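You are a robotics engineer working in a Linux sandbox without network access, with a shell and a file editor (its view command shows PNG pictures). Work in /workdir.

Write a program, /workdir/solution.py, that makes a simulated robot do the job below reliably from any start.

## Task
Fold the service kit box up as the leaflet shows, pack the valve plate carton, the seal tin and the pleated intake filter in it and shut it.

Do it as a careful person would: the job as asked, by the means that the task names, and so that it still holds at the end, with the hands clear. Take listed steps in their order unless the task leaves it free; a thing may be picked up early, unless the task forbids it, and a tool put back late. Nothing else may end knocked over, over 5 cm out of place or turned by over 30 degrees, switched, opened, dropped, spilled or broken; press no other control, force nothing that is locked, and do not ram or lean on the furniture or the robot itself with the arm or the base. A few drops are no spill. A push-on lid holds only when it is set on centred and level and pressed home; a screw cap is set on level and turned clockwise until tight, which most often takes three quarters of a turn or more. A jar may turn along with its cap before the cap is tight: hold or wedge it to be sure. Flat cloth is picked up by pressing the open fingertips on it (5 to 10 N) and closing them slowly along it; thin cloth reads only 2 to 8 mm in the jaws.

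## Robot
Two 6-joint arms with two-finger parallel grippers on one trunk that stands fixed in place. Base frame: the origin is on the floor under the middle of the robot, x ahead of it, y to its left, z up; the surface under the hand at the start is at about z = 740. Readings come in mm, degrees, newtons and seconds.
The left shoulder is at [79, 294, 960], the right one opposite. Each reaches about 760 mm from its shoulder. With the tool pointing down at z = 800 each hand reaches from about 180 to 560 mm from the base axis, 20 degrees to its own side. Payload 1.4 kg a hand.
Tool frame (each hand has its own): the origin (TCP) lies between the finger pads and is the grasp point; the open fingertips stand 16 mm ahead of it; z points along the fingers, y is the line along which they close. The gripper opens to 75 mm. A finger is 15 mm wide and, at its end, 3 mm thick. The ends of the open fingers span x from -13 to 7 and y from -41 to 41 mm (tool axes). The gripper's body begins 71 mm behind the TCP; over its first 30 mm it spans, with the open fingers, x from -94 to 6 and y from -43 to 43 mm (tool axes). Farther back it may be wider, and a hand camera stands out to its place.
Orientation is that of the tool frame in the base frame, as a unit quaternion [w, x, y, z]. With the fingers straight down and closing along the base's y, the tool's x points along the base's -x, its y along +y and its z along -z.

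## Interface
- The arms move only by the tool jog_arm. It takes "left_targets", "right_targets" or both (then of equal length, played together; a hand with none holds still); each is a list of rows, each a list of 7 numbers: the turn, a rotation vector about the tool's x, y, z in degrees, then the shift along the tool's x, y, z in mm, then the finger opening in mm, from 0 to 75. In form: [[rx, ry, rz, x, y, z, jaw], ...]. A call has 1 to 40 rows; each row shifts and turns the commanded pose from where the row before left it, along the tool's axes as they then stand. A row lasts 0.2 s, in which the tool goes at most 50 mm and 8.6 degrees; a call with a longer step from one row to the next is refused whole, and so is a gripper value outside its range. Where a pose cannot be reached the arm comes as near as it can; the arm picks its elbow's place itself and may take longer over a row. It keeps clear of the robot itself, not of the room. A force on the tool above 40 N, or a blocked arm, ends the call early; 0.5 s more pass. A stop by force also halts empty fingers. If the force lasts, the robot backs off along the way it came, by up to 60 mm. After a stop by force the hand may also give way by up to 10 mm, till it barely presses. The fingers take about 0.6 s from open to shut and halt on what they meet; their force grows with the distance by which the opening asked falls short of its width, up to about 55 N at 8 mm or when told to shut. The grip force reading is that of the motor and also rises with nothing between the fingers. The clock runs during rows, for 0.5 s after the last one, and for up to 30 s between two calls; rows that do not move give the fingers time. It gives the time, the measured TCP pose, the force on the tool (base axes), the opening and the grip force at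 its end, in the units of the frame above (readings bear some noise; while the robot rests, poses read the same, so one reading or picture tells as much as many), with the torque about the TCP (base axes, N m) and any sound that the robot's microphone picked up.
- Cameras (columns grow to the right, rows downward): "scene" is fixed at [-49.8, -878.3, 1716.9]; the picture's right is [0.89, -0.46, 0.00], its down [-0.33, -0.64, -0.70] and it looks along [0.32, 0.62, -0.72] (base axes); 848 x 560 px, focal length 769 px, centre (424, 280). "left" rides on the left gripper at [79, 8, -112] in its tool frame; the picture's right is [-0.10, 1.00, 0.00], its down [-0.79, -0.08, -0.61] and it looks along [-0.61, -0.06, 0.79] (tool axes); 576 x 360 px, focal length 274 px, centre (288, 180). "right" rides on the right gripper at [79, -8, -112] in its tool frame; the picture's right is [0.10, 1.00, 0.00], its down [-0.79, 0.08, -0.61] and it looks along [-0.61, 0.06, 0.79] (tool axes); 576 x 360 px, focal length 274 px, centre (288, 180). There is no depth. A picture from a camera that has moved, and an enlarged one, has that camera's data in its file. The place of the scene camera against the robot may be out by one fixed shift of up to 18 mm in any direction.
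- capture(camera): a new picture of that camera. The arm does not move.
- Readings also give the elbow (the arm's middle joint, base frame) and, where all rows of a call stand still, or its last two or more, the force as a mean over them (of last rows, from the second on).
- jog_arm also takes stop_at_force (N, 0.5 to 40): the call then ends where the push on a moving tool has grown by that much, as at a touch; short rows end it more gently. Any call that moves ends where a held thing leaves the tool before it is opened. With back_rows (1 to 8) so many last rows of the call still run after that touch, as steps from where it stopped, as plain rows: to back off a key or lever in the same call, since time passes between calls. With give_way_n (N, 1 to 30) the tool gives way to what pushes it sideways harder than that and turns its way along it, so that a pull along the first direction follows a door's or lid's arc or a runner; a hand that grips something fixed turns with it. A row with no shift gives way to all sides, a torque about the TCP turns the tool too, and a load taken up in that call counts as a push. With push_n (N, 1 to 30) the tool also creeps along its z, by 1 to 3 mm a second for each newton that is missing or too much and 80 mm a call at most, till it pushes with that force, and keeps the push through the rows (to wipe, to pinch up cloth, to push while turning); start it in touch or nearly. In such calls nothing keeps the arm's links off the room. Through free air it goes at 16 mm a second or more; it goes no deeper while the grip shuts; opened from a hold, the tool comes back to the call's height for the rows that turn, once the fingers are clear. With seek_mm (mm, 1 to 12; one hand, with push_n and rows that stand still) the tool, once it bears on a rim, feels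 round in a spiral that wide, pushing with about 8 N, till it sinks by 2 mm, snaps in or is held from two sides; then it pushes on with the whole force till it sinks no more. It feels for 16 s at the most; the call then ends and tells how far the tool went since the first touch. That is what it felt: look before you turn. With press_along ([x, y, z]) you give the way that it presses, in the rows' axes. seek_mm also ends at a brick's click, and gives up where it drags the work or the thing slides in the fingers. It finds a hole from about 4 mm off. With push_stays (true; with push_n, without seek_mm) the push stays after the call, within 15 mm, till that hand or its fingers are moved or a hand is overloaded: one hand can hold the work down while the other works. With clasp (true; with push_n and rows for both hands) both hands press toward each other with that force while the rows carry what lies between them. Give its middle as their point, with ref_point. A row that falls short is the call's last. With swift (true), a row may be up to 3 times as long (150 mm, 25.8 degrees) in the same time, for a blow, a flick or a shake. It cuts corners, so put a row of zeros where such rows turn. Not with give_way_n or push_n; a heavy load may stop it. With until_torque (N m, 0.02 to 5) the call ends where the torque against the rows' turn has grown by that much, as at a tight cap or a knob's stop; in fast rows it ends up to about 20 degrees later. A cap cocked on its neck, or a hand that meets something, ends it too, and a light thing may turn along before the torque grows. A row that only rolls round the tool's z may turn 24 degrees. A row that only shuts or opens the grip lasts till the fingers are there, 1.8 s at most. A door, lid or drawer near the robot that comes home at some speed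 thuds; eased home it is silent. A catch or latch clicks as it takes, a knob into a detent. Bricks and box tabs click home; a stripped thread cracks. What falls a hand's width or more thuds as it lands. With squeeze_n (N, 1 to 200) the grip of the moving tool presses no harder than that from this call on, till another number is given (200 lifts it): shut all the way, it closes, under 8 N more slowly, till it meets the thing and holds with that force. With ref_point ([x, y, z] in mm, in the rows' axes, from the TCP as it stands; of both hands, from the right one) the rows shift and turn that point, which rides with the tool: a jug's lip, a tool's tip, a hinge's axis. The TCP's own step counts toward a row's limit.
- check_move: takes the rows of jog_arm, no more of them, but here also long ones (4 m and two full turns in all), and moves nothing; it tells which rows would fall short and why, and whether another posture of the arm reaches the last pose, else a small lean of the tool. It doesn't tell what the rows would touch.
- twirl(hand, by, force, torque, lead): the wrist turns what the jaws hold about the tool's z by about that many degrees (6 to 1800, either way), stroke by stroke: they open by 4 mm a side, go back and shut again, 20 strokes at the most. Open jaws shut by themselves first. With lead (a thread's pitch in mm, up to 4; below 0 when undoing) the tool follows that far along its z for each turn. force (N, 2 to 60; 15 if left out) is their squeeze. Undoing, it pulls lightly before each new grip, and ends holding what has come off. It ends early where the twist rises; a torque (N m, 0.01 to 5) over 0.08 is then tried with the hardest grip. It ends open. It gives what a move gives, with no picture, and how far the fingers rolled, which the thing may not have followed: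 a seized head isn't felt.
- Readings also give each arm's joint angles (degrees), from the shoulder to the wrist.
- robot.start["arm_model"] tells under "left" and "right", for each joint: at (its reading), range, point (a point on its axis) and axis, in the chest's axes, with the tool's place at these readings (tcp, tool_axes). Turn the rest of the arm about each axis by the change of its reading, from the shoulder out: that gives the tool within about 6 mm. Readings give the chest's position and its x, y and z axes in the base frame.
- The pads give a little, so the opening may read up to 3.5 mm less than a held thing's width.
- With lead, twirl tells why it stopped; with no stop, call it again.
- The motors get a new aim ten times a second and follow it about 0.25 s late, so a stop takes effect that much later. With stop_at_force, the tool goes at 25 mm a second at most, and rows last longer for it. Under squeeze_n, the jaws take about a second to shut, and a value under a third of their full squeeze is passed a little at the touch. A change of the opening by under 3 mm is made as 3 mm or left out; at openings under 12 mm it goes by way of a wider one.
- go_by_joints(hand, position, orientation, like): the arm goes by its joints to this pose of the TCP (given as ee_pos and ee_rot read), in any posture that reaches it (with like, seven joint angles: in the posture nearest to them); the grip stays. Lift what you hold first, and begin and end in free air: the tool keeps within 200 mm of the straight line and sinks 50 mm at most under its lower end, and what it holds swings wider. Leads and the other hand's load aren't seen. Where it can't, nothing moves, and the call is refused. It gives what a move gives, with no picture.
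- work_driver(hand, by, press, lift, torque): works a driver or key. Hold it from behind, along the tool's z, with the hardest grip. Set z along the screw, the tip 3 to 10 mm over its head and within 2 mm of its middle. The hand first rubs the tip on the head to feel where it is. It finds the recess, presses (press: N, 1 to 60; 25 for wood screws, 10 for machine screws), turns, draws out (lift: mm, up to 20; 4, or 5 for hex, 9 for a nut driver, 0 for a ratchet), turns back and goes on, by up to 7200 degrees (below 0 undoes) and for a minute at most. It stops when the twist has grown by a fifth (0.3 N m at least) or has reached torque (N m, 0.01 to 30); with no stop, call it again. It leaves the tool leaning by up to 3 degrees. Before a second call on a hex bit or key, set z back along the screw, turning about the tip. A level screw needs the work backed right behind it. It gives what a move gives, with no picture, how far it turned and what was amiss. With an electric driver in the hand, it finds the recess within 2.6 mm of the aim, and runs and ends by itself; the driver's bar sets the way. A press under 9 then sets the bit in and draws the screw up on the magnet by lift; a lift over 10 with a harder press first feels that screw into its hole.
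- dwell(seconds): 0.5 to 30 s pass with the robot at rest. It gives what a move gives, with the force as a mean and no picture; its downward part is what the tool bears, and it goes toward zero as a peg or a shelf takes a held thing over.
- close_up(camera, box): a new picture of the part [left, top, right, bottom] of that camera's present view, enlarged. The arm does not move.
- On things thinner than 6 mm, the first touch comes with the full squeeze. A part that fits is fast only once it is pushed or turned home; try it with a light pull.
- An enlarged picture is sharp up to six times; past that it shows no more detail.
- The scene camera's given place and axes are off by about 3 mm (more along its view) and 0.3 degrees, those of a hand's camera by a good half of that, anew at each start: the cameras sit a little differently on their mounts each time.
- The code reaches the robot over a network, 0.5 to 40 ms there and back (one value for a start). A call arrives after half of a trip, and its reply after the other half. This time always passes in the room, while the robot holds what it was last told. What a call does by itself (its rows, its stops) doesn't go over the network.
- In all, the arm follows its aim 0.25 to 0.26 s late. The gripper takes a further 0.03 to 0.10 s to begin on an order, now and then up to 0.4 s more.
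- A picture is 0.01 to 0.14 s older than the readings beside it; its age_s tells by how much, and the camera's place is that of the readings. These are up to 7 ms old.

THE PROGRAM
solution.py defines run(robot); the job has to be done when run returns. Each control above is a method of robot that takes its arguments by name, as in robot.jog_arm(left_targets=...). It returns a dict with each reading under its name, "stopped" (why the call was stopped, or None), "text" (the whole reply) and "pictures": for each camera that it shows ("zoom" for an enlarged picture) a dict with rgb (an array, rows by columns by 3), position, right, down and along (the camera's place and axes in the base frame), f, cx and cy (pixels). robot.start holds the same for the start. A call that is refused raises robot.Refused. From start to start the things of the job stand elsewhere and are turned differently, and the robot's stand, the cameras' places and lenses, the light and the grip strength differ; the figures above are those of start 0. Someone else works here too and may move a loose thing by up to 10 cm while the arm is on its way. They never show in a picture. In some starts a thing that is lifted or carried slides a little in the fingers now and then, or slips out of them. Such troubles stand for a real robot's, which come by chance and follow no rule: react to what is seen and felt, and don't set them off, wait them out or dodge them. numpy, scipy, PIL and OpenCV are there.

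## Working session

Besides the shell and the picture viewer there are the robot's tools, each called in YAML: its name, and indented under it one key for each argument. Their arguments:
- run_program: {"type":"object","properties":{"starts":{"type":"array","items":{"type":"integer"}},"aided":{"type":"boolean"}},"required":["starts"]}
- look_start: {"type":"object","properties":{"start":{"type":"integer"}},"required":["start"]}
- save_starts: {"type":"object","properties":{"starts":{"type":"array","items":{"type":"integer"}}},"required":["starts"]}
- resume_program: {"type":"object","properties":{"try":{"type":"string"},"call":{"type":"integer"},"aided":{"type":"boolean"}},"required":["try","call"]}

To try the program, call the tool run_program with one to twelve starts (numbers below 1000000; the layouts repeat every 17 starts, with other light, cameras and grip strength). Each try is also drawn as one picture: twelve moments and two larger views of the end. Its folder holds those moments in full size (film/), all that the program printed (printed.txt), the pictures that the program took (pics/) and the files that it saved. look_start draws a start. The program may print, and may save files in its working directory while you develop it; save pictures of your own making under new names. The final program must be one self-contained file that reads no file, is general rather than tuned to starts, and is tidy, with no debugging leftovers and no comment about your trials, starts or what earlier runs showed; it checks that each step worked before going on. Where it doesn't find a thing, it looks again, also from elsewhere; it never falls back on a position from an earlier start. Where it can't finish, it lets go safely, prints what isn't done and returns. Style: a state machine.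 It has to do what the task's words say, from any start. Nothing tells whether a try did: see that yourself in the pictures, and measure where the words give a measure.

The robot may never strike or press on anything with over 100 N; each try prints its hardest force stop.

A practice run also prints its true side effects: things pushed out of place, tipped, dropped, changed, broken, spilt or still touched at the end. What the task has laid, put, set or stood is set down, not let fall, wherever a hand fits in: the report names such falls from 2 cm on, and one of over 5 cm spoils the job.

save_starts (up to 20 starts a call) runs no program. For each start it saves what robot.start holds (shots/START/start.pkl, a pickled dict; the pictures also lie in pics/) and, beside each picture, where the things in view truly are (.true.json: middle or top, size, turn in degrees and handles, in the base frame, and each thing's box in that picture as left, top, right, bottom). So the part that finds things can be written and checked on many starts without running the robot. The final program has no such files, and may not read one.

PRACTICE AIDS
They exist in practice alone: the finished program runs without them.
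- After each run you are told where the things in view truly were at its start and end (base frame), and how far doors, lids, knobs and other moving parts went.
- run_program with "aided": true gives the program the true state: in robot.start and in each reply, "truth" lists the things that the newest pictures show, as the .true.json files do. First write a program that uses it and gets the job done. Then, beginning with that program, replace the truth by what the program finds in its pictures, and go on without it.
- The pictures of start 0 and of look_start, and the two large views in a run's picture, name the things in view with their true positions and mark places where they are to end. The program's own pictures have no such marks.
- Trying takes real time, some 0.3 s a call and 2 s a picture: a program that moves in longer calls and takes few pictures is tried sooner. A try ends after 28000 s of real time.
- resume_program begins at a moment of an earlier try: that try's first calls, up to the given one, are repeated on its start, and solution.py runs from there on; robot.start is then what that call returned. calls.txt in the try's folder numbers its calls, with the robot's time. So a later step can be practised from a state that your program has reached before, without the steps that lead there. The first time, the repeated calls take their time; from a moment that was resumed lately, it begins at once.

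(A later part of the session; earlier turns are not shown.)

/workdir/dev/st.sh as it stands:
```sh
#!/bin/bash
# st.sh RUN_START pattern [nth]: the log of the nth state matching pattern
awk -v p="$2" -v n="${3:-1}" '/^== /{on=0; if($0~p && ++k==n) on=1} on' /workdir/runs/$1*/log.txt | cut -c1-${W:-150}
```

```bash
cd /workdir; for s in 5 7 11 13; do W=130 dev/st.sh 083_start$s curl | grep -v look | tail -9; done; W=150 dev/st.sh 083_start7 raise_front | head -24
```

```text
 179 hold:995 r[22,-122,75] e[3,-1,0] g0 |
 181 hold:996 r[20,-121,23] e[1,0,-1] g0 |
 183 hold:998 r[19,-122,5] e[0,-1,2] f[0,-1,-6] g0 | front=6 top=9 inner=10 box=358,-16,749,180
 184 hold:999 r[21,-123,3] e[2,-2,-0] f[0,-2,-14] g0 |
 185 curl:1485 l[-11,-132,30] e[-1,0,1] f[0,5,1] g0 | inner=70
 186 curl:1488 l[-11,-122,31] e[-1,0,2] f[0,7,0] g0 | inner=86
 187 curl:1488 l[-11,-122,29] e[-1,-6,1] f[0,8,-1] g0 |
 188 curl:1489 wait |
 189 curl:1491 l[-11,-171,25] e[-1,1,0] g0 | top=0 inner=49
 225 hold:998 r[19,-124,5] e[0,-3,2] f[0,-1,-6] g0 | front=6 top=10 inner=11 box=380,-21,748,176
 226 hold:999 r[20,-124,3] e[1,-3,0] f[0,-2,-14] g0 |
 227 curl:1485 l[-10,-130,32] e[0,2,3] f[0,6,1] g0 | inner=70
 228 curl:1488 l[-10,-122,33] e[0,0,4] f[0,6,0] g0 | inner=85
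  TEXT 229 left hand out of reach, : row 1 (row 1: the arm would meet the other arm; short by 4.0 mm and 0.0 degrees)
 230 curl:1488 r[19,-121,3] e[0,0,0] f[0,-2,-14] g0 | front=3 inner=90 box=380,-21,745,176
 231 curl:1488 l[-15,-115,36] e[-5,1,8] f[0,8,-1] g0 | top=7 inner=96 side-=84 fe-=85
 232 curl:1489 wait |
 233 curl:1491 l[-11,-150,34] e[-1,22,9] g0 | top=2 inner=54
 223 hold:995 l[-19,-123,79] e[0,-2,4] g0 |
 225 hold:996 l[-20,-122,27] e[-1,-1,3] g0 |
 228 hold:998 l[-18,-124,5] e[1,-3,2] f[0,-1,-6] g0 | front=7 top=9 inner=10 box=380,30,750,3
 229 hold:999 l[-19,-123,3] e[0,-2,0] f[0,-2,-14] g0 |
 230 curl:1485 r[12,-135,29] e[2,-3,0] f[0,6,1] g0 | inner=60
 231 curl:1488 r[12,-122,31] e[2,0,2] f[0,7,0] g0 | inner=85
 232 curl:1488 r[12,-122,31] e[2,-6,3] f[0,8,-1] g0 |
 233 curl:1489 wait |
 234 curl:1491 r[13,-172,25] e[3,0,-0] g0 | top=0 inner=48
 214 hold:995 l[-19,-124,78] e[0,-3,3] g0 |
 216 hold:996 l[-20,-122,26] e[-1,-1,2] g0 |
 219 hold:998 l[-18,-123,4] e[1,-2,1] f[0,-1,-6] g0 | front=6 top=8 inner=9 box=384,15,749,1
 220 hold:999 l[-20,-124,2] e[-1,-3,-1] f[0,-2,-14] g0 |
 221 curl:1485 r[11,-135,30] e[1,-3,1] f[0,6,1] g0 | inner=66
 222 curl:1488 r[11,-122,32] e[1,0,3] f[0,8,-0] g0 | top=10 inner=86
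 223 curl:1488 r[11,-122,32] e[1,-6,4] f[0,8,-1] g0 |
 224 curl:1489 wait |
 225 curl:1491 r[11,-172,25] e[1,0,0] g0 | top=0 inner=48
== 233 t=412 raise_front
 234 park:956 r[72,364,168] e[2,-2,-2] g75 | front=9 side-=81 fe-=79 box=381,-22,742,177
 235 raise_front:1500 l[12,-151,79] e[4,21,9] g75 lag[-2,2,0,0,4,0] |
 236 hold:995 r[25,15,74] e[0,1,-1] g0 |
  look 237 r 128/0 box7,1,-1 front=10(9) inner=49(54)
 238 hold:996 r[28,14,22] e[3,0,-2] g0 |
 240 hold:998 r[26,14,3] e[1,0,0] f[0,-1,-6] g0 |
 241 hold:999 r[28,14,2] e[2,0,-1] f[0,-3,-20] g0 |
 242 raise_front:1500 l[10,-152,80] e[1,20,10] g75 |
  look 243 l 130/0 box7,0,-1
 244 raise_front:1500 l[10,-152,79] e[2,20,9] g75 |
  look 245 l 106/0 box7,0,-1
 246 raise_front:1500 l[10,-152,80] e[2,20,10] g75 |
  look 247 l 111/0 box7,0,-1
TROUBLE 247 the left hand does not get to the box
 248 withdraw:1156 l[10,-152,80] e[2,20,10] g75 |
 249 park:956 l[120,-384,166] e[-5,10,-4] g75 lag[0,-1,0,1,5,1] |
 250 park:956 r[72,362,169] e[-1,-1,-1] g75 |
 251 survey:1022 l[153,-238,254] e[3,4,4] g75 r[119,214,248] e[0,-2,-2] g75 |
 254 survey:1022 l[48,-242,253] e[3,8,3] g75 lag[0,3,-2,0,4,1] r[16,208,245] e[3,-1,-5] g75 |
  look 256 l 266/12 box9,1,-1
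  look 256 r 313/0 box9,0,-1
  look 256 l 145/10 box9,1,-1
  look 256 r 174/0 box10,-1,-1
```

```bash
cd /workdir && wc -l src/*.py && cat src/p5.py
```

```text
  228 src/p1.py
  407 src/p2.py
  246 src/p3.py
  184 src/p4.py
  603 src/p5.py
 1668 total


# ---------------------------------------------------------------- the job

class Job(Bench):
    """The state machine: each state does one step, and the next is chosen by what is then known."""

    # the room that folding takes, in the box's frame
    ROOM = both_halves([(100, -215), (150, -135), (150, 250), (70, 315)])
    SLOTS = {'carton': (33, 2), 'tin': (-36, 30), 'filter': (-36, -28)}  # x toward the robot
    FLAT = 8  # a panel under this angle leaves no room for a fingertip
    # kind: where along its crease, the hand's lean, tilt and opening, bend so far, enough at rest
    FOLDS = {'side': (42, 15, 6, 75, 124, 76), 'wing': (212, 24, 6, 36, 165, 92),
             'flap': (0, 0, 18, 36, 90, 45)}
    PRY_AT = {'side': 55, 'wing': 200, 'flap': 0}

    def __init__(self, robot):
        super().__init__(robot)
        self.seated = False
        self.put_back = None  # sets down what a hand has lifted

    def next_state(self):
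        """The next step and its arguments, or None when all is done."""
        if not self.surveyed:
            return self.survey,
        angle = self.belief.angles
        locked = angle['front'] > 80 and angle['inner'] > 70
        if locked and self.seated and angle['back'] > 17:
            for name in ITEMS:
                if name not in self.packed:
                    return (self.pack, name) if name in self.items else (self.survey,)
            return None if angle['back'] > 82 and angle['lid'] > 84 else (self.shut,)
        for name, place in self.items.items():
            if self.clearance(name, place) < 0:
                return self.move_aside, name
        low = [name for name in ('side+', 'side-') if angle[name] < self.FOLDS['side'][-1]]
        if len(low) < 2 and not self.at_home(bool(low) or locked and self.seated):
            return self.drag, *self.easiest_drag({'side+', 'side-'} - set(low))
        if low:
            name, hand = self.easiest_side(low)
            return self.pry if angle[name] < self.FLAT else self.fold, name, hand
        for end, enough in (('back', 82), ('front', 70)):
            for sign in (-self.near, self.near):
                if angle[signed(f'{end} ear', sign)] < enough:
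                    return self.turn_ear, end, sign
        if not locked:
            if angle['front'] > 30:
                return self.roll,
            if angle['top'] + angle['inner'] > 35:
                return self.raise_front,
            return self.curl if angle['front'] > 10 else self.rock,
        if not self.seated:
            return self.seat,
        names = signed('wing', self.near), signed('wing', -self.near), 'flap'
        for name in names:
            if angle[name] < self.FLAT:
                return self.pry, name, self.rear
        for name in names:
            if angle[name] < self.FOLDS[name[:4]][-1]:
                return self.fold, name, self.rear
        return self.tip,

    def run(self):
        tries = collections.Counter()
        while state := self.next_state():
            step, *arguments = state
            tries[state] += 1
            if tries[state] > 7:
                print('Not done: no success with', step.__name__, *arguments, '-', self.left_to_do())
                break
            try:
                step(*arguments)
            except Trouble as trouble:
                print(step.__name__, *arguments, 'failed:', trouble)
                self.recover()
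        self.withdraw()

    def left_to_do(self):
        loose = [name for name in ITEMS if name not in self.packed]
        return 'the box is not shut' + (f'; not packed: {", ".join(loose)}' if loose else '')

    def withdraw(self):
        """Set down what is held, let go and take both hands away."""
        put_back, self.put_back = self.put_back, None
        with contextlib.suppress(Trouble):
            if put_back:
                put_back()
        for hand, arm in list(self.arms.items()) * 2:
            with contextlib.suppress(Trouble):
                if self.doing[hand] is None:
                    self.go(hand, arm.way(jaw=min(75, arm.gap + 12)), rest=2, squeeze_n=200)
                self.park(hand)

    def recover(self):
        self.withdraw()
        self.belief.disturb(10, 4)
        with contextlib.suppress(Trouble):
            self.survey()

    # ------------------------------------------------------------ the items

    def clearance(self, name, place):
        """How far an item there is from the room that the box takes, now and on its way home."""
        corners = [apply(on_table(*box), at_height(self.ROOM, 0)) for box in (self.belief.place, self.home)]
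        room = cv2.convexHull(np.vstack(corners)[:, :2].astype('f4'))
        outline = apply(on_table(*place), at_height(ITEMS[name][0], 0))
        return -max(cv2.pointPolygonTest(room, (x, y), True) for x, y, _ in outline)

    def item_way(self, frame, lean, z, jaw, push=0, back=0):
        """The hand at an item whose frame has x toward the camera and y between the fingers."""
        return self.way([2 + back, 0, z], (lean, 0), (1, 0), (0, 0, -push), jaw, frame=frame)

    def easiest_grasp(self, name, place, hand, leans=(15, 25)):
        """The ease, frame and lean of the best grasp of an item at that place."""
        others = [other[:2] for key, other in self.items.items() if key != name]
        grasps = []
        for yaw in range(0, 360, 180 if name == 'carton' else 20):
            frame = on_table(*place[:2], place[2] + yaw)
            fingers = apply(frame, [(-8, 43, 0), (-8, -43, 0)])[:, :2]
            room = min([norm(finger - other) - 35 for finger in fingers for other in others] + [25])
            for lean in leans:
                ease = self.arms[hand].ease(*[self.item_way(frame, lean, z, 75) for z in (4, 70)])
                grasps.append((min(ease, room) - lean / 2, frame, lean))
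        return max(grasps, key=lambda grasp: grasp[0])

    def pick(self, name):
        """Take an item off the table. Returns the hand and its lean."""
        hand = 'left' if self.items[name][1] > 0 else 'right'
        self.park(opposite(hand))
        _, frame, lean = self.easiest_grasp(name, self.items[name], hand)
        for z in (80, 45, 45, 45):
            self.fly(hand, self.item_way(frame, lean, z, 75, back=(z - 25) * sin(lean)))
            picture = self.rig.picture(hand)
            self.belief.update(picture)
            seen = [place for place, _ in picture.sightings(name) if norm(place[:2] - frame[:2, 3]) < 150]
            require(seen, f'the {name} is not where it was')
            self.items[name], moved = seen[0], norm(seen[0][:2] - frame[:2, 3])
            yaw = slope(frame[1, 0], frame[0, 0])
            turned = wrap(2 * (seen[0][2] - yaw)) / 2 * (name == 'carton')
            frame = on_table(*seen[0][:2], yaw + turned)
            if moved > 25 or abs(turned) > 15:
                _, frame, lean = self.easiest_grasp(name, seen[0], hand)
            elif z < 80 and moved < 10:
                break
        self.go(hand, self.item_way(frame, lean, 32, 75), rest=2)
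        self.rig.settle(hand)
        self.go(hand, self.item_way(frame, lean, 4, 75), speed=10, rest=1)
        gap = self.rig.grip(hand, 0, 15)
        require(abs(gap - ITEMS[name][2] + 2) < 6, f'the fingers missed the {name}')
        self.put_back = lambda: self.set_down(name, hand, frame, lean, 0)
        return hand, lean

    def set_down(self, name, hand, frame, lean, floor):
        """Carry the item to its frame, lower it onto the floor there and let go."""
        arm, width = self.arms[hand], ITEMS[name][2]
        require(arm.gap > width - 8, f'the {name} has slipped out')
        self.fly(hand, self.item_way(frame, lean, 62 if floor else 25, 0), speed=28)
        self.rig.settle(hand)
        self.go(hand, self.item_way(frame, lean, floor + 12, 0), speed=9)
        self.go(hand, self.item_way(frame, lean, floor + 2, 0, 3), speed=4, rest=1)
        require(arm.gap > width - 8, f'the {name} has slipped out')
        require(arm.spot[2] < TABLE + floor + 14, f'the {name} rests on something')
        self.put_back, jaw = None, arm.gap + 11
        self.rig.grip(hand, jaw)
        self.go(hand, self.item_way(frame, lean, 30, jaw), self.item_way(frame, lean, 75, jaw), speed=15)
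        self.go(hand, self.item_way(frame, lean, 90, 75), rest=2)

    def free_places(self, name):
        """Places on the bare mat that are clear of the box's room and of the other items."""
        bare = cv2.morphologyEx(self.bare.astype('u1'), cv2.MORPH_CLOSE, np.ones((9, 9)))
        margin = 10 * cv2.distanceTransform(np.pad(bare, 1), cv2.DIST_L2, 3)[1:-1, 1:-1]
        others = [other[:2] for key, other in self.items.items() if key != name]
        for x, y, _ in self.GRID[::2, ::2][margin[::2, ::2] >= 55]:
            place = np.array([x, y, 0])
            if self.clearance(name, place) > 18 and all(norm(other - (x, y)) > 90 for other in others):
                yield place

    def move_aside(self, name):
        """Move an item out of the room that the folding takes."""
        hand, lean = self.pick(name)
        places = sorted(self.free_places(name), key=lambda p: norm(p[:2] - self.items[name][:2]))
        for place in places[:60]:
            ease, frame, _ = self.easiest_grasp(name, place, hand, [lean])
            if ease + lean / 2 > 12:
                self.set_down(name, hand, frame, lean, 0)
                self.items[name] = place
                return
        raise Trouble(f'there is no free place for the {name}')

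    def pack(self, name):
        hand = 'left' if self.items[name][1] > 0 else 'right'
        x, y = self.SLOTS[name]
        slot = pose(turn([0, 0, 90 * self.own_side(hand)]), [self.near * x, y, 0])
        hand, lean = self.pick(name)
        self.hover(hand, self.item_way(self.belief.box @ slot, lean, 75, 0))
        self.set_down(name, hand, self.belief.box @ slot, lean, CARD)
        self.packed.add(name)
        del self.items[name]
        self.look(hand)

    # ------------------------------------------------------------ sides, wings and flap

    def station(self, name, hand, prying=False):
        along, lean = (self.PRY_AT[name[:4]], 0) if prying else self.FOLDS[name[:4]][:2]
        return Station(self, hand, name, along * self.own_side(hand), lean)

    def hold_for(self, name, hand):
        if 'side' in name:
            return 8 * self.near, -32 * self.own_side(hand), 26
        return (25 * self.near, 14, 24) if name == 'front' else (0, 152, 34)

    def easiest_side(self, names):
        def ease(name, hand):
            flat, leaning = self.station(name, hand, True), self.station(name, hand)
            ways = [flat.way(-20, z, tilt, -1, 75) for z, tilt in ((3, 4), (25, 4), (3, -22))]
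            ways += [leaning.way(r, z, 6, 1, 75) for r, z in ((60, 5), (60, 65), (-20, 27))]
            holding = self.holding_way(opposite(hand), self.hold_for(name, hand), 3)
            return min(self.arms[hand].ease(*ways), self.arms[opposite(hand)].ease(holding), 10)

        return max(itertools.product(names, (self.rear, self.front)), key=lambda pair: ease(*pair))

    def pry(self, name, hand):
        """Pinch between a panel's edge and the card behind its crease, and tip the edge up."""
        station, arm = self.station(name, hand, True), self.arms[hand]
        width, r = station.width, station.width + 6 - 75
        self.approach(hand, station.way(r, 25, 4, -1, 75))
        if self.belief.angles[name] >= self.FLAT:
            return
        self.go(hand, station.way(r, 9, 4, -1, 75), rest=2)
        self.rig.settle(hand)
        self.go(hand, *[station.way(r, 3, 4, -1, 75, (0, -f)) for f in (0, 5)], speed=3, rest=1)
        self.go(hand, station.way(r, 3, 4, -1, 75, (0, -12)))
        self.go(hand, station.way(r, 3, 3.5, -1, 75, (-4, -20)))
        self.belief.doubt({name: (0, 45)})
        self.rig.grip(hand, 0, 11)
        lifted = 0
        for angle in range(0, 36, 5):
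            if arm.gap < width - 4:
                break
            out, up = width * cos(angle), width * sin(angle)
            r = min(0, out - math.sqrt(arm.gap ** 2 - up ** 2))
            way = station.way(r, 3, -slope(up - 3, out - r), -1, 0, (-4, -25), arm.gap)
            if arm.solve(way.tool, arm.wanted)[1] > 4:
                break
            self.go(hand, way, squeeze_n=14)
            lifted = angle
        self.rig.wait(1)
        self.belief.expect({name: max(0, 0.6 * (lifted - 12))}, 6)
        self.belief.disturb(1.5, 0.7)
        self.go(hand, station.way(r - 5, 25, -6, -1, 75), squeeze_n=200)

    def fold(self, name, hand):
        """Bend a raised panel over till it stays up."""
        _, lean, tilt, jaw, stop, enough = self.FOLDS[name[:4]]
        station = self.station(name, hand)

        def way(r, z, push=(0, 0)):
            return station.way(r, z, tilt, 1, jaw, push)

        self.approach(hand, way(station.width + 5, 68), self.hold_for(name, hand))
        for _ in range(2):
            angle = self.belief.angles[name]
            if not self.FLAT <= angle < enough:
                return
            self.stroke(name, hand, way, station.width, 3.5 + lean / 8, 70 if angle < 28 else stop)
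            self.look(hand)

    def stroke(self, name, hand, way, width, low, stop):
        """Lead a panel along its arc with one pad, never far ahead of where the pad has got to."""
        arm, first = self.arms[hand], min(self.belief.angles[name], 80)
        low = max(low, width * (sin(first) - 0.3))
        top = low + width * (1 - sin(first)) - 1.5

        def arc(angle, gain=1.0, reached=180):
            facing = min(angle, reached + 8)
            wound = np.interp(angle, [first, first / 0.65 + 5], [0.1, 1])
            moment = gain * wound * np.interp(angle, [90, 140], [190, 125])
            across = moment / np.interp(angle, [70, 92], [width, top])
            inward = np.interp(facing, [20, 45, 65, 85, 110, 130], [5, 3.5, 2, 0, 0, 1.5])
            inward *= 1 if first < 28 else wound
            push = turn([0, 0, facing])[:2, :2] @ [-inward, across]
            if angle < 90:
                return way(width * cos(angle), low + width * (sin(angle) - sin(first)), push)
            return way(top * cos(angle) + 1.5, top * sin(angle) + 1.5 + max(0, angle - 140) / 8, push)

        edge = width * cos(first)
        self.go(hand, way(edge + 12, 62), way(edge + 12, low + 16), way(edge + 8, low), rest=2)
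        self.rig.settle(hand)
        self.belief.doubt({name: (0, 120)})
        self.go(hand, way(edge, low), arc(first), speed=4)
        angles = np.arange(first, 182, 3)
        path, reached, gain = np.array([arc(angle).spot for angle in angles]), first, 1
        for _ in range(14):
            self.go(hand, *[arc(min(reached + ahead, stop + 10, 180), gain, reached)
                            for ahead in (10, 20)], speed=6)
< truncated lines 303-323 >
...0 * self.near])

    def at_home(self, exactly):
        x, y, yaw = self.belief.place - self.home
        return abs(x) < (12 if exactly else 40) and abs(y) < (25 if exactly else 35) and abs(wrap(yaw)) < 8

    def wall_way(self, name, hand, z, jaw):
        return Station(self, hand, name, 35 * self.own_side(hand), 15).way(4, z, 5, 0, jaw)

    def easiest_drag(self, names):
        def ease(name, hand):
            way = self.wall_way(name, hand, 27, 50)
            there = way.moved(on_table(*self.home) @ inverse(self.belief.box))
            return self.arms[hand].ease(way, way.raised(50), there)

        return max(itertools.product(sorted(names), HANDS), key=lambda pair: ease(*pair))

    def drag(self, name, hand):
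        """Take the box by a standing side and slide it home."""
        self.approach(hand, self.wall_way(name, hand, 75, 50))
        self.go(hand, self.wall_way(name, hand, 27, 50), rest=1)
        require(0.5 < self.rig.grip(hand, 0, 30) < 8, 'the fingers missed the side')
        self.belief.disturb(6, 3, self.home)
        self.go(hand, self.arms[hand].way().raised(4), self.wall_way(name, hand, 31, 0),
                self.wall_way(name, hand, 27, 0), speed=15, swing=4, rest=2)
        self.rig.grip(hand, 50)
        self.go(hand, self.wall_way(name, hand, 80, 50), rest=2)
        self.look(hand)

    # ------------------------------------------------------------ ears and front wall

    def turn_ear(self, end, sign):
        """Take a standing ear from above and turn it in about its crease."""
        name, side = signed(f'{end} ear', sign), signed('side', sign)
        hand, hold, stop, toward = ((self.rear, (24 * self.near, -30, 33), 155, 1) if end == 'back'
                                    else (self.front, (0, 150, 15), 138, -1))
        near, now = sign == self.near, self.belief.angles[name]
        first = now  # the wrist may not reach round to the ear as it stands

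        def way(angle, z=31, jaw=0, wall=88):
            spot = apply(panel_frames({side: wall, name: angle})[name],
                         [sign * (85 + min(z, 45)), toward * (104 if near else 112), CARD / 2])
            camera = toward * panel_frames({side: wall, name: max(angle, first)})[name][:2, 1]
            lean, camera = (-12 * camera, -camera) if near else ((0, 0), camera)
            return self.way([*spot[:2], z], lean, camera, jaw=jaw)

        while first < now + 40 and self.arms[hand].ease(way(now)) < 3:
            first += 5
        self.approach(hand, way(now, 65, 44, self.belief.angles[side]), hold)
        wall, now = min(88, self.belief.angles[side] + 4), self.belief.angles[name]
        self.go(hand, way(now, 31, 44, wall), speed=15, rest=1)
        self.go(hand, way((now + max(now, first)) / 2, 31, 25, wall + 2))
        self.belief.doubt({name: (0, 100)})
        require(0.5 < self.rig.grip(hand, 0, 25) < 9, 'the fingers missed the ear')
        self.go(hand, *map(way, np.linspace(max(now, first), stop, 9)), swing=8, rest=2)
        self.rig.wait(4)
        require(self.arms[hand].gap > 0.5, 'the ear has slipped out')
        rest = 0.62 * (stop - 10)
        self.belief.expect({name: rest}, 2, sure=True)
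        self.go(hand, *map(way, np.linspace(stop, rest + 3, 4)[1:]), *[way(rest + 3, 31, 30, wall)] * 3,
                way(rest + 3, 70, 30, wall), swing=8, speed=20, squeeze_n=200)

    def rock(self):
        """Tip the box up by a front ear, so that the table bends the front wall's crease."""
        hand, sign = self.front, self.near

        def way(seat, tip=0, z=34, jaw=0, push=0):
            """seat presses the side upright and the ear's foot on the bottom."""
            motion = (about([0, -71.6, 0], [tip, 0, 0]) @ about([sign * 86.5, 0, 1.5], [0, -sign * seat, 0])
                      @ about([sign * 88, -68, 0], [0, 0, -0.3 * sign * seat]))
            tool = self.way([sign * 47, -72, z], frame=self.belief.box @ motion).tool
            return Way(tool, push=(0, 0, -push), jaw=jaw)

        self.approach(hand, way(0, z=74, jaw=40))
        self.go(hand, way(0, jaw=40), speed=15, rest=1)
        require(0.5 < self.rig.grip(hand, 0, 30) < 9, 'the fingers missed the ear')
        self.go(hand, way(14), way(14, push=8), swing=4, rest=1)
        self.belief.doubt({'front': (0, 45)})
        self.belief.disturb(4, 2)
        self.put_back = lambda: self.go(hand, way(14), speed=15, swing=4)
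        for tip in (10, 20, 30, 38):
            self.go(hand, way(14, tip, push=8), speed=15, swing=3)
        self.rig.wait(3)
        self.belief.expect({'front': 16}, 6)
        self.go(hand, *[way(14, tip, push=8) for tip in (30, 23, 15, 8, 0)], way(14), way(4),
                speed=20, swing=5, rest=1)
        self.put_back = None
        self.rig.grip(hand, 40)
        self.go(hand, way(4, z=84, jaw=40), rest=2)
        self.look(hand)

    def curl(self):
        """With the front wall held flat, bend the crease at its top."""
        hand = self.front

        def way(y, z, push=(0, 0), lean=34):
            return self.way([-10 * self.near, y, z], (0, -lean), push=(0, *push), jaw=0)

        self.approach(hand, way(-202, 45))
        if self.belief.angles['front'] <= 10:
            return
        self.go(hand, way(-187, 10), way(-164, 10), speed=12, rest=2)
        self.hold(self.rear, (19 * self.near, -99, 28), 16)
        self.belief.doubt({'front': (0, 30), 'top': (0, 80)})
        self.go(hand, way(-156, 14, (2, 1)), way(-146, 24, (4, 2)), way(-134, 33, (5, 1)), speed=5)
        for y, z in ((-122, 37), (-112, 35), (-106, 32)):
            self.rig.track(hand, way(y, z, lean=38), 9)
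        self.rig.wait(3)
        self.belief.expect({'front': 12, 'top': 60, 'inner': 3}, 5)
        self.go(hand, way(-142, 34), way(-167, 25), speed=15)

    def raise_front(self):
        """Get a fingertip under the front wall and push it upright, so that it stays half way."""
        hand = self.front

        def way(y, z, push=(0, 0), lean=36):
            return self.way([8 * self.near, y, z], (0, -lean), push=(0, *push), jaw=75, finger=(0, -1))

        self.approach(hand, way(-172, 70), self.hold_for('front', hand))
        if self.belief.angles['top'] + self.belief.angles['inner'] <= 35:
            return
        self.go(hand, way(-165, 22), way(-138, 4), speed=15, rest=2)
        self.rig.settle(hand)
        self.belief.doubt({'front': (0, 60)})
        self.go(hand, way(-124, 4), way(-121, 5, (2, 1)), way(-117, 12, (3, 2)),
                way(-109, 22, (3, 2)), speed=5)
        for y, z, lean in ((-98, 30, 36), (-89, 35, 38), (-85, 36, 40)):
            self.rig.track(hand, way(y, z, lean=lean))
        self.rig.wait(1)
        self.belief.expect({'front': 39}, 5)
        self.go(hand, way(-90, 38, lean=42), way(-130, 50, lean=42), speed=12)

    def roll(self):
        """One fingertip turns the inner wall down over the ears, the other backs the front wall."""
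        hand, arm = self.front, self.arms[self.front]

        def way(tip, other, push=(0, 0)):
            run, rise = np.subtract(tip, other)
            return self.way([8 * self.near, *tip], (0, -slope(rise, run)), push=(0, *push),
                            jaw=math.hypot(run, rise), finger=(0, 1))

        def middle(y, z, jaw, push=0):
            return self.way([8 * self.near, y, z], (0, -3), push=(0, 0, -push), jaw=jaw)

        self.approach(hand, way((-105, 112), (-165, 67)), self.hold_for('front', hand))
        if self.belief.angles['front'] <= 30:
            return
        self.go(hand, way((-122, 100), (-161, 61)), way((-116, 70), (-155, 31)), speed=15, rest=2)
        self.rig.settle(hand)
        self.belief.doubt({'front': (30, 90), 'top': (15, 75), 'inner': (0, 75)})
        self.go(hand, way((-100, 70), (-139, 31), (1, 0)), way((-72, 73), (-111, 34), (2, -0.5)), speed=6)
        self.go(hand, way((-46, 75), (-85, 38), (1.5, -1.5)), speed=6)
        self.go(hand, way((-37, 64), (-80, 38), (1, -4)), speed=5)
        self.go(hand, way((-33, 54), (-78, 37), (0, -5)), speed=5)
        for push in range(6, 20, 3):
            self.go(hand, way((-35, 41), (-77, 34), (0, -push)), speed=5, rest=1, squeeze_n=20)
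            if arm.spot[2] < TABLE + 47:
                break
        self.go(hand, way((-44, 30), (-77, 28), (0, -8)), speed=5)
        self.go(hand, middle(-61, 20, 29, 8), middle(-61, 7, 28, 9), speed=4, rest=1)
        require(arm.spot[2] < TABLE + 24, 'the inner wall does not go down')
        self.go(hand, middle(-63, 7, 27))
        self.rig.grip(hand, 0, 30)
        self.rig.grip(hand, 0)
        self.go(hand, middle(-69, 8, 0), rest=2)
        require(5 < arm.gap < 12, 'the tabs are not in their slots')
        self.rig.grip(hand, 36)
        self.go(hand, middle(-69, 90, 36))
        walls = 'front', 'top', 'inner', 'side+', 'side-', 'front ear+', 'front ear-'
        self.belief.expect(dict.fromkeys(walls, 90), 2, sure=True)
        self.seated = False

    def seat(self):
        """Press on the double wall, so that its tabs click home."""
        def way(z, push=0):
            return self.way([0, -67, z], camera=(0, -1), push=(0, 0, -push), jaw=0)

        self.approach(self.front, way(80))
        self.go(self.front, way(60), rest=2)
        self.go(self.front, way(52), way(52, 14), speed=5, rest=2)
        require(abs(self.arms[self.front].spot[2] - TABLE - 54) < 12, 'the finger missed the wall')
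        self.go(self.front, way(52), way(85))
        self.seated = True

    # ------------------------------------------------------------ back wall and lid

    def tip(self):
        """Tip the box over backward by its double wall, so that the table bends the back wall up."""
        hand = self.rear

        def way(angle, load=1.0):
            box, down = self.belief.box, load * np.interp(angle, [0, 50], [4, 9])
            tool = self.way([0, -68, 25], frame=box @ about([0, 71.6, 1.5], [-angle, 0, 0])).tool
            return Way(tool, apply(inverse(tool) @ box, [0, 71.6 + 200 / down, 0]),
                       box[:3, :3] @ [0, 0.3 * down, -down])

        self.approach(hand, self.way([0, -68, 75], jaw=50))
        self.go(hand, self.way([0, -68, 25], jaw=50), speed=15, rest=1)
        require(6 < self.rig.grip(hand, 0, 30) < 13, 'the fingers missed the double wall')
        self.rig.grip(hand, 0)
        self.belief.doubt({'back': (0, 50)})
        self.belief.disturb(4, 2)
        self.put_back = lambda: self.go(hand, self.way([0, -68, 25]), speed=15, swing=4)
        for angle in (10, 25, 40, 55, 72):
            self.go(hand, way(angle), speed=15, swing=5)
        self.rig.wait(4)
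        self.belief.expect({'back': 28, 'lid': 1}, 4)
        self.go(hand, *[way(angle, 0.4) for angle in (58, 43, 29, 14, 0)], speed=18, rest=1)
        self.go(hand, self.way([0, -68, 25]))
        self.put_back = None
        self.rig.grip(hand, 50)
        self.go(hand, self.way([0, -68, 90], jaw=50), rest=2)
        self.look(hand)

    def behind(self, y, z, lean, push):
        """The open rear hand, its lower fingertip behind the back wall and its upper over the lid."""
        return self.way([0, y, z], (0, lean), push=(0, *push), jaw=58, finger=(0, 1))

    def shut(self):
        self.raise_back()
        self.tuck()
        self.park(self.rear)
        self.rig.wait(3)
        self.belief.expect({'back': 88, 'lid': 91, 'flap': 88, 'wing+': 92, 'wing-': 92}, 3)
        self.belief.disturb(8, 2)
        self.go(self.front, self.upright(300, 130 * self.near, 200), rest=2)
        self.look(self.front)

    def raise_back(self):
        """One hand pins the double wall; the other raises the back wall and leans the lid in."""
        def pin(y, z, push=(0, 0)):
            return self.way([0, y, z], (0, -42), push=(0, *push), jaw=0)

        self.approach(self.front, pin(-87, 85))
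        self.go(self.front, pin(-66, 66), speed=20, rest=2)
        self.rig.settle(self.front)
        self.go(self.front, pin(-66, 53), pin(-66, 53, (0, -6)), speed=4, rest=1)
        self.go(self.front, pin(-66, 53, (3, -18)))
        require(self.arms[self.front].spot[2] > TABLE + 45, 'the finger slid off the double wall')
        self.hover(self.rear, self.behind(290, 110, 56, (0, 0)))
        self.go(self.rear, self.behind(290, 20, 56, (0, 0)), speed=30, rest=1)
        self.belief.doubt({'back': (20, 92), 'lid': (0, 96)})
        path = (233, 20, 0), (193, 57, -1), (148, 46, -1), (108, 40, -3), (70, 38, -6)
        self.go(self.rear, *[self.behind(y, z, 56, (push, -1)) for y, z, push in path], speed=10)
        self.go(self.rear, self.behind(70, 37, 50, (-6, -3)), self.behind(71, 37, 46, (-3, -4)),
                speed=10, swing=3)
        self.go(self.front, pin(-66, 53), pin(-86, 68), pin(-126, 103), speed=15)

    def tuck(self):
        """One finger leads the lid down while the other turns the flap in behind the double wall."""
        front, rear = self.front, self.rear

        def way(y, z, lean, push=(0, 0)):
            return self.way([8 * self.near, y, z], (0, -lean), push=(0, *push), jaw=45, finger=(0, -1))

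        def back(lean, push):
            return self.behind(71, 37, lean, (-push, -4))

        flap = panel_frames({'back': 90, 'lid': 63, 'flap': self.belief.angles['flap']})['flap']
        y, z = apply(flap, [0, 280, 0])[1:] + [-8, 1]
        lean = math.degrees(math.asin(np.clip((65.5 - 0.51 * y - z) / 45, -0.5, 0.7)))
        self.go(front, way(-150, 165, 20), way(y, 165, lean), way(y, 135, lean))
        self.go(front, way(y, z, lean), speed=12, rest=2)
        self.rig.settle(front)
        self.belief.doubt({'flap': (10, 100)})
        self.rig.move({front: [way(y + 8, z - 1, lean, (1, 0)), way(-60, z - 4, 14, (2.5, 0)),
                               way(-53, 91, 15, (3.3, 0))],
                       rear: [back(46, 3), back(46, 5)]}, speed=5, rest=1)
        self.rig.track(front, way(-53, 91, 15), 4.5, tries=2, tolerance=3)
        push = self.arms[front].push @ self.belief.box[:3, 1]
        self.rig.move({front: [way(-54, 73, 14, (push, -1)), way(-55, 60, 10, (push, -2))],
                       rear: [back(42, 5), back(37, 5)]}, speed=6, rest=1)
        tucked = self.arms[front].spot[2] < TABLE + 72
        if tucked:
            self.rig.move({front: [way(-65, 61, 10, (1, -2)), way(-79, 62, 10, (0, -2))],
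                           rear: [back(37, 3), back(37, 2)]}, speed=5)
            self.go(front, way(-77, 57, 3, (0, -4)), way(-75, 51, 1, (0, -8)), speed=5, rest=2)
            self.go(rear, self.behind(71, 37, 37, (0, 0)), self.behind(131, 67, 37, (0, 0)))
            self.go(front, way(-75, 51, 1), way(-90, 140, 1))
        else:
            self.go(front, way(-70, 90, 15), way(-150, 165, 20), speed=12)
            self.go(rear, self.behind(71, 37, 46, (0, 0)), self.behind(200, 60, 56, (0, 0)), speed=12)
        self.belief.expect({'back': 75, 'lid': 65}, 10)
        require(tucked, 'the flap has caught on the double wall')


def run(robot):
    Job(robot).run()
```

```bash
cd /workdir && cat src/p3.py
```

```text
# ---------------------------------------------------------------- motion

def opposite(hand):
    return HANDS[1 - HANDS.index(hand)]


class Way:
    """A way point: the tool's pose, the point of it that works, its push and the jaws' opening."""

    def __init__(self, tool, point=TIP, push=(0, 0, 0), jaw=None):
        self.tool, self.jaw = tool, jaw
        self.point, self.push = np.array(point, float), np.array(push, float)

    @property
    def spot(self):
        return apply(self.tool, self.point)

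    def moved(self, motion):
        return Way(motion @ self.tool, self.point, self.push, self.jaw)

    def raised(self, height):
        return self.moved(pose(np.eye(3), [0, 0, height]))


class Arm:
    """One soft arm: what it reads, what it was told and what it takes to get it somewhere."""

    STIFFNESS = np.array([80, 80, 80, 10, 10, 10])  # N m per radian
    GIVE = 0.6  # mm per N that the readings run ahead of a loaded fingertip
    WRIST = np.array([-44, 0, -170])
    BULK = np.array([(*WRIST, 60), (79, 0, -112, 30), (-44, 75, -86, 15), (-44, -75, -86, 15)])

    def __init__(self, start, hand):
        self.hand, self.chain = hand, Chain(start, hand)
        self.read(start)
        self.told(self.reading, 75)
        self.halt()
        self.last_seen, self.errors, self.point = self.joints, np.zeros(6), TIP
        self.mount = self.lens = inverse(self.reading) @ Picture(hand, start['pictures'][hand]).read
        self.sense = np.zeros(6)  # which way each joint moved last
        self.friction = np.array([[0.25, 1.3, 0.3, 0.4, 0.55, 0.6], [0.25, 1.2, 1.1, 0.4, 0.55, 0.6]])

    def read(self, reply):
        w, x, y, z = reply[f'{self.hand}_ee_rot']
        self.reading = pose(Rotation.from_quat([x, y, z, w]).as_matrix(), reply[f'{self.hand}_ee_pos'])
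        joints = np.array(reply[f'{self.hand}_joint angles'])[Chain.MOVING]
        self.joints, self.gap = self.chain.solve(self.reading, joints)[0], reply[f'{self.hand}_finger_gap']

    def told(self, tool, jaw):
        self.command, self.jaw = tool, jaw
        self.sent = self.chain.solve(tool, self.joints)[0]

    def halt(self):
        self.wanted, self.push = self.joints, np.zeros(3)

    def tool(self, joints):
        return self.chain.forward(joints + self.errors)

    def way(self, push=(0, 0, 0), jaw=None):
        """The way point that the arm is aiming at, with another push or opening."""
        return Way(self.tool(self.wanted), self.point, push, jaw)

    @property
    def spot(self):
        """Where the working point truly is."""
        return apply(self.tool(self.joints), self.point) - self.GIVE * self.push

    def solve(self, tool, near=None):
        if near is None:
            x, y, _ = tool[:3, 3] - self.chain.points[0]
            near = np.array([slope(y, x), 35, 75, 60, 90, 0])
        return self.chain.solve(tool, near, self.errors)

    def reach(self, tool, near=None):
        joints, miss = self.solve(tool, near)
        require(miss < 8, f'the {self.hand} hand cannot reach {tool[:3, 3].round()}')
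        return joints

    def ease(self, *ways):
        """The least room, roughly in degrees, to a joint's limit, full stretch or the stand."""
        room = [25]
        for way in ways:
            joints, miss = self.solve(way.tool)
            x, y, z = apply(way.tool, self.BULK[:, :3]).T
            clear = np.linalg.norm(np.maximum([x - 158, abs(y) - 436, abs(z - 848) - 23], 0), axis=0)
            room += [*(joints - self.chain.low - miss), *(self.chain.high - joints - miss),
                     joints[2] - 25 - miss, *(clear - self.BULK[:, 3]) / 2]
        return min(room)

    def jacobian(self, joints, point):
        tool, jacobian = self.chain.links(joints + self.errors)
        return jacobian[:3] + np.cross(jacobian[3:].T, tool[:3, :3] @ point).T

    def order(self, joints, point, push):
        """The command that brings the joints there against their friction, and exerts the push."""
        self.sense = np.clip(self.sense + 5 * (joints - self.wanted), -1, 1)
        self.wanted, self.point, self.push = joints, point, push
        load = np.degrees(push @ self.jacobian(joints, point) / 1000 / self.STIFFNESS)
        drag = (self.friction[0] * (self.sense + 1) + self.friction[1] * (self.sense - 1)) / 2
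        return self.chain.forward(np.clip(joints + load + drag, self.chain.low + 0.5,
                                          self.chain.high - 0.5))

    def learn_friction(self, before):
        """After a free move: how far each joint that moved has stayed behind its command."""
        lag, went = self.sent - self.joints, self.joints - before
        for i, most in enumerate([1.2, 2.2, 2.2, 1.2, 1.2, 1.2]):
            if abs(went[i]) > 0.3 and self.sense[i] == np.sign(went[i]) and abs(lag[i]) < most:
                side = int(went[i] < 0)
                self.friction[side, i] += 0.4 * (lag[i] * self.sense[i] - self.friction[side, i])


class Rig:
    """Moves both arms through way points."""

    def __init__(self, robot):
        self.robot = robot
        self.arms = {hand: Arm(robot.start, hand) for hand in HANDS}

    def call(self, name, **arguments):
        try:
            reply = getattr(self.robot, name)(**arguments)
        except self.robot.Refused as refusal:
            raise Trouble(str(refusal))
        if 'left_ee_pos' in reply:
            for arm in self.arms.values():
                arm.read(reply)
        return reply

    def picture(self, hand):
        return Picture(hand, self.call('capture', camera=hand)['pictures'][hand])

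    def wait(self, seconds):
        self.call('dwell', seconds=seconds)

    def move(self, plan, speed=25, swing=6, rest=0, **options):
        """Go through each hand's way points, by at most speed mm and swing degrees a row."""
        arms = {hand: self.arms[hand] for hand in plan}
        last = {hand: arm.way(arm.push, arm.jaw) for hand, arm in arms.items()}
        joints, path = {hand: arm.wanted for hand, arm in arms.items()}, []
        for i in range(max(map(len, plan.values()))):
            ways = {hand: copy.copy(ways[min(i, len(ways) - 1)]) for hand, ways in plan.items()}
            count = 1
            for hand, way in ways.items():
                way.jaw = last[hand].jaw if way.jaw is None else way.jaw
                count = max(count, norm((way.tool - last[hand].tool)[:3, 3]) / speed,
                            norm(turn_between(last[hand].tool, way.tool)) / swing,
                            norm(way.push - last[hand].push) / 5)
            for t in np.linspace(0, 1, math.ceil(count - 1e-6) + 1)[1:]:
                path.append({})
                for hand, way in ways.items():
                    was = last[hand]
                    joints[hand] = arms[hand].reach(blend(was.tool, way.tool, t), joints[hand])
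                    jaw = was.jaw + t * (way.jaw - was.jaw) if was.jaw and way.jaw else way.jaw
                    path[-1][hand] = joints[hand], way.point, was.push + t * (way.push - was.push), jaw
            last = ways
        goals = [{hand: (arms[hand].order(*aim), jaw) for hand, (*aim, jaw) in step.items()}
                 for step in path]
        self.play(goals + goals[-1:] * rest, rest > 1, **options)

    def grip(self, hand, jaw, squeeze=200):
        self.play([{hand: (self.arms[hand].command, jaw)}], squeeze_n=squeeze)
        return self.arms[hand].gap

    def settle(self, hand):
        """Nudge the joints that friction holds short of their aims."""
        arm = self.arms[hand]
        for _ in range(3):
            if norm(arm.spot - arm.way().spot) < 1.5:
                return
            error = arm.wanted - arm.joints
            sense, off = np.sign(error), abs(error) > [0.08, 0.08, 0.08, 0.15, 0.15, 0.4]
            friction = np.where(error > 0, *arm.friction)
            stuck = (arm.sent - arm.joints) * sense > friction - 0.2
            aims = np.where(stuck, arm.sent + np.clip(error, -1, 1), arm.wanted + sense * friction)
            arm.sense = np.where(off, sense, arm.sense)
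            self.play([{hand: (arm.chain.forward(np.where(off, aims, arm.sent)), arm.jaw)}] * 2, True)

    def track(self, hand, way, most=12, tries=1, tolerance=2):
        """Go to a way point under an unknown load: what the tool falls short by adds to its push."""
        arm = self.arms[hand]
        for i in range(tries):
            miss, jacobian = arm.way().spot - arm.spot, arm.jacobian(arm.wanted, arm.point)
            if i and norm(miss) < tolerance:
                return
            push = arm.push + 0.7 * np.linalg.solve(jacobian / arm.STIFFNESS @ jacobian.T / 1000, miss)
            push *= min(1, most / (norm(push) + 1e-6))
            self.move({hand: [Way(way.tool, way.point, push, way.jaw)]}, speed=6, swing=5)

    def rows(self, goals):
        """The goals, with more in between where a step would be too long for one row."""
        rows, last = [], {hand: (self.arms[hand].command, None) for hand in goals[0]}
        for goal in goals:
            count = max(max(norm((tool - last[hand][0])[:3, 3]) / 49,
                            norm(turn_between(last[hand][0], tool)) / 8.5, 1)
                        for hand, (tool, _) in goal.items())
            rows += [{hand: (blend(last[hand][0], tool, t), jaw) for hand, (tool, jaw) in goal.items()}
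                     for t in np.linspace(0, 1, math.ceil(count) + 1)[1:]]
            last = goal
        return rows

    def jog(self, rows, **options):
        """One call of jog_arm. Returns how many rows were done, and why the next one was not."""
        for hand in rows[0]:
            tools = [self.arms[hand].command] + [row[hand][0] for row in rows]
            options[f'{hand}_targets'] = [
                np.r_[turn_between(a, b), (inverse(a) @ b)[:3, 3], np.clip(row[hand][1], 0, 75)].tolist()
                for a, b, row in zip(tools, tools[1:], rows)]
        reply = self.call('jog_arm', **options)
        short = re.search(r'\w+ hand out of reach.*', reply['text'])
        stop = reply['stopped'] or short and short[0]
        at = re.search(r'row (\d+)', stop or '')
        row = min(int(at[1]), len(rows)) if at else len(rows)
        for hand, (tool, jaw) in rows[row - 1].items():
            arm = self.arms[hand]
            reset = reply['stopped'] or f'{hand} hand out of reach' in reply['text']
            arm.told(arm.reading if reset else tool, jaw)
        return row - bool(stop), stop

    def play(self, goals, learn=False, **options):
        """Command the goals, each {hand: (pose, opening)}, and go on after harmless stops."""
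        before, stops = {hand: self.arms[hand].joints for hand in goals[0]}, 0
        while goals:
            rows = self.rows(goals)
            done, stop = self.jog(rows[:40], **options)
            goals, stops = rows[done:], stops + bool(stop)
            if stop and (stops > 3 or not self.remedy(stop, list(before))):
                for hand in before:
                    self.arms[hand].halt()
                raise Trouble(stop)
        for hand, joints in before.items():
            if learn and not self.arms[hand].push.any():
                self.arms[hand].learn_friction(joints)

    def remedy(self, stop, hands):
        """Whether the rows can go on: open fingers only brushed the box, or room has been made."""
        if 'held thing left' in stop:
            return self.arms[re.search('left|right', stop)[0]].jaw > 20
        if 'other arm' not in stop or len(hands) > 1:
            return False
        arm, other = self.arms[hands[0]], self.arms[opposite(hands[0])]
        away = apply(other.reading, Arm.WRIST) - apply(arm.reading, Arm.WRIST)
        way, lean = other.way(other.push), 6 * unit(np.cross([0, 0, 1], away))
        self.move({other.hand: [way.moved(about(way.spot, lean))]}, swing=3)
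        return True
```

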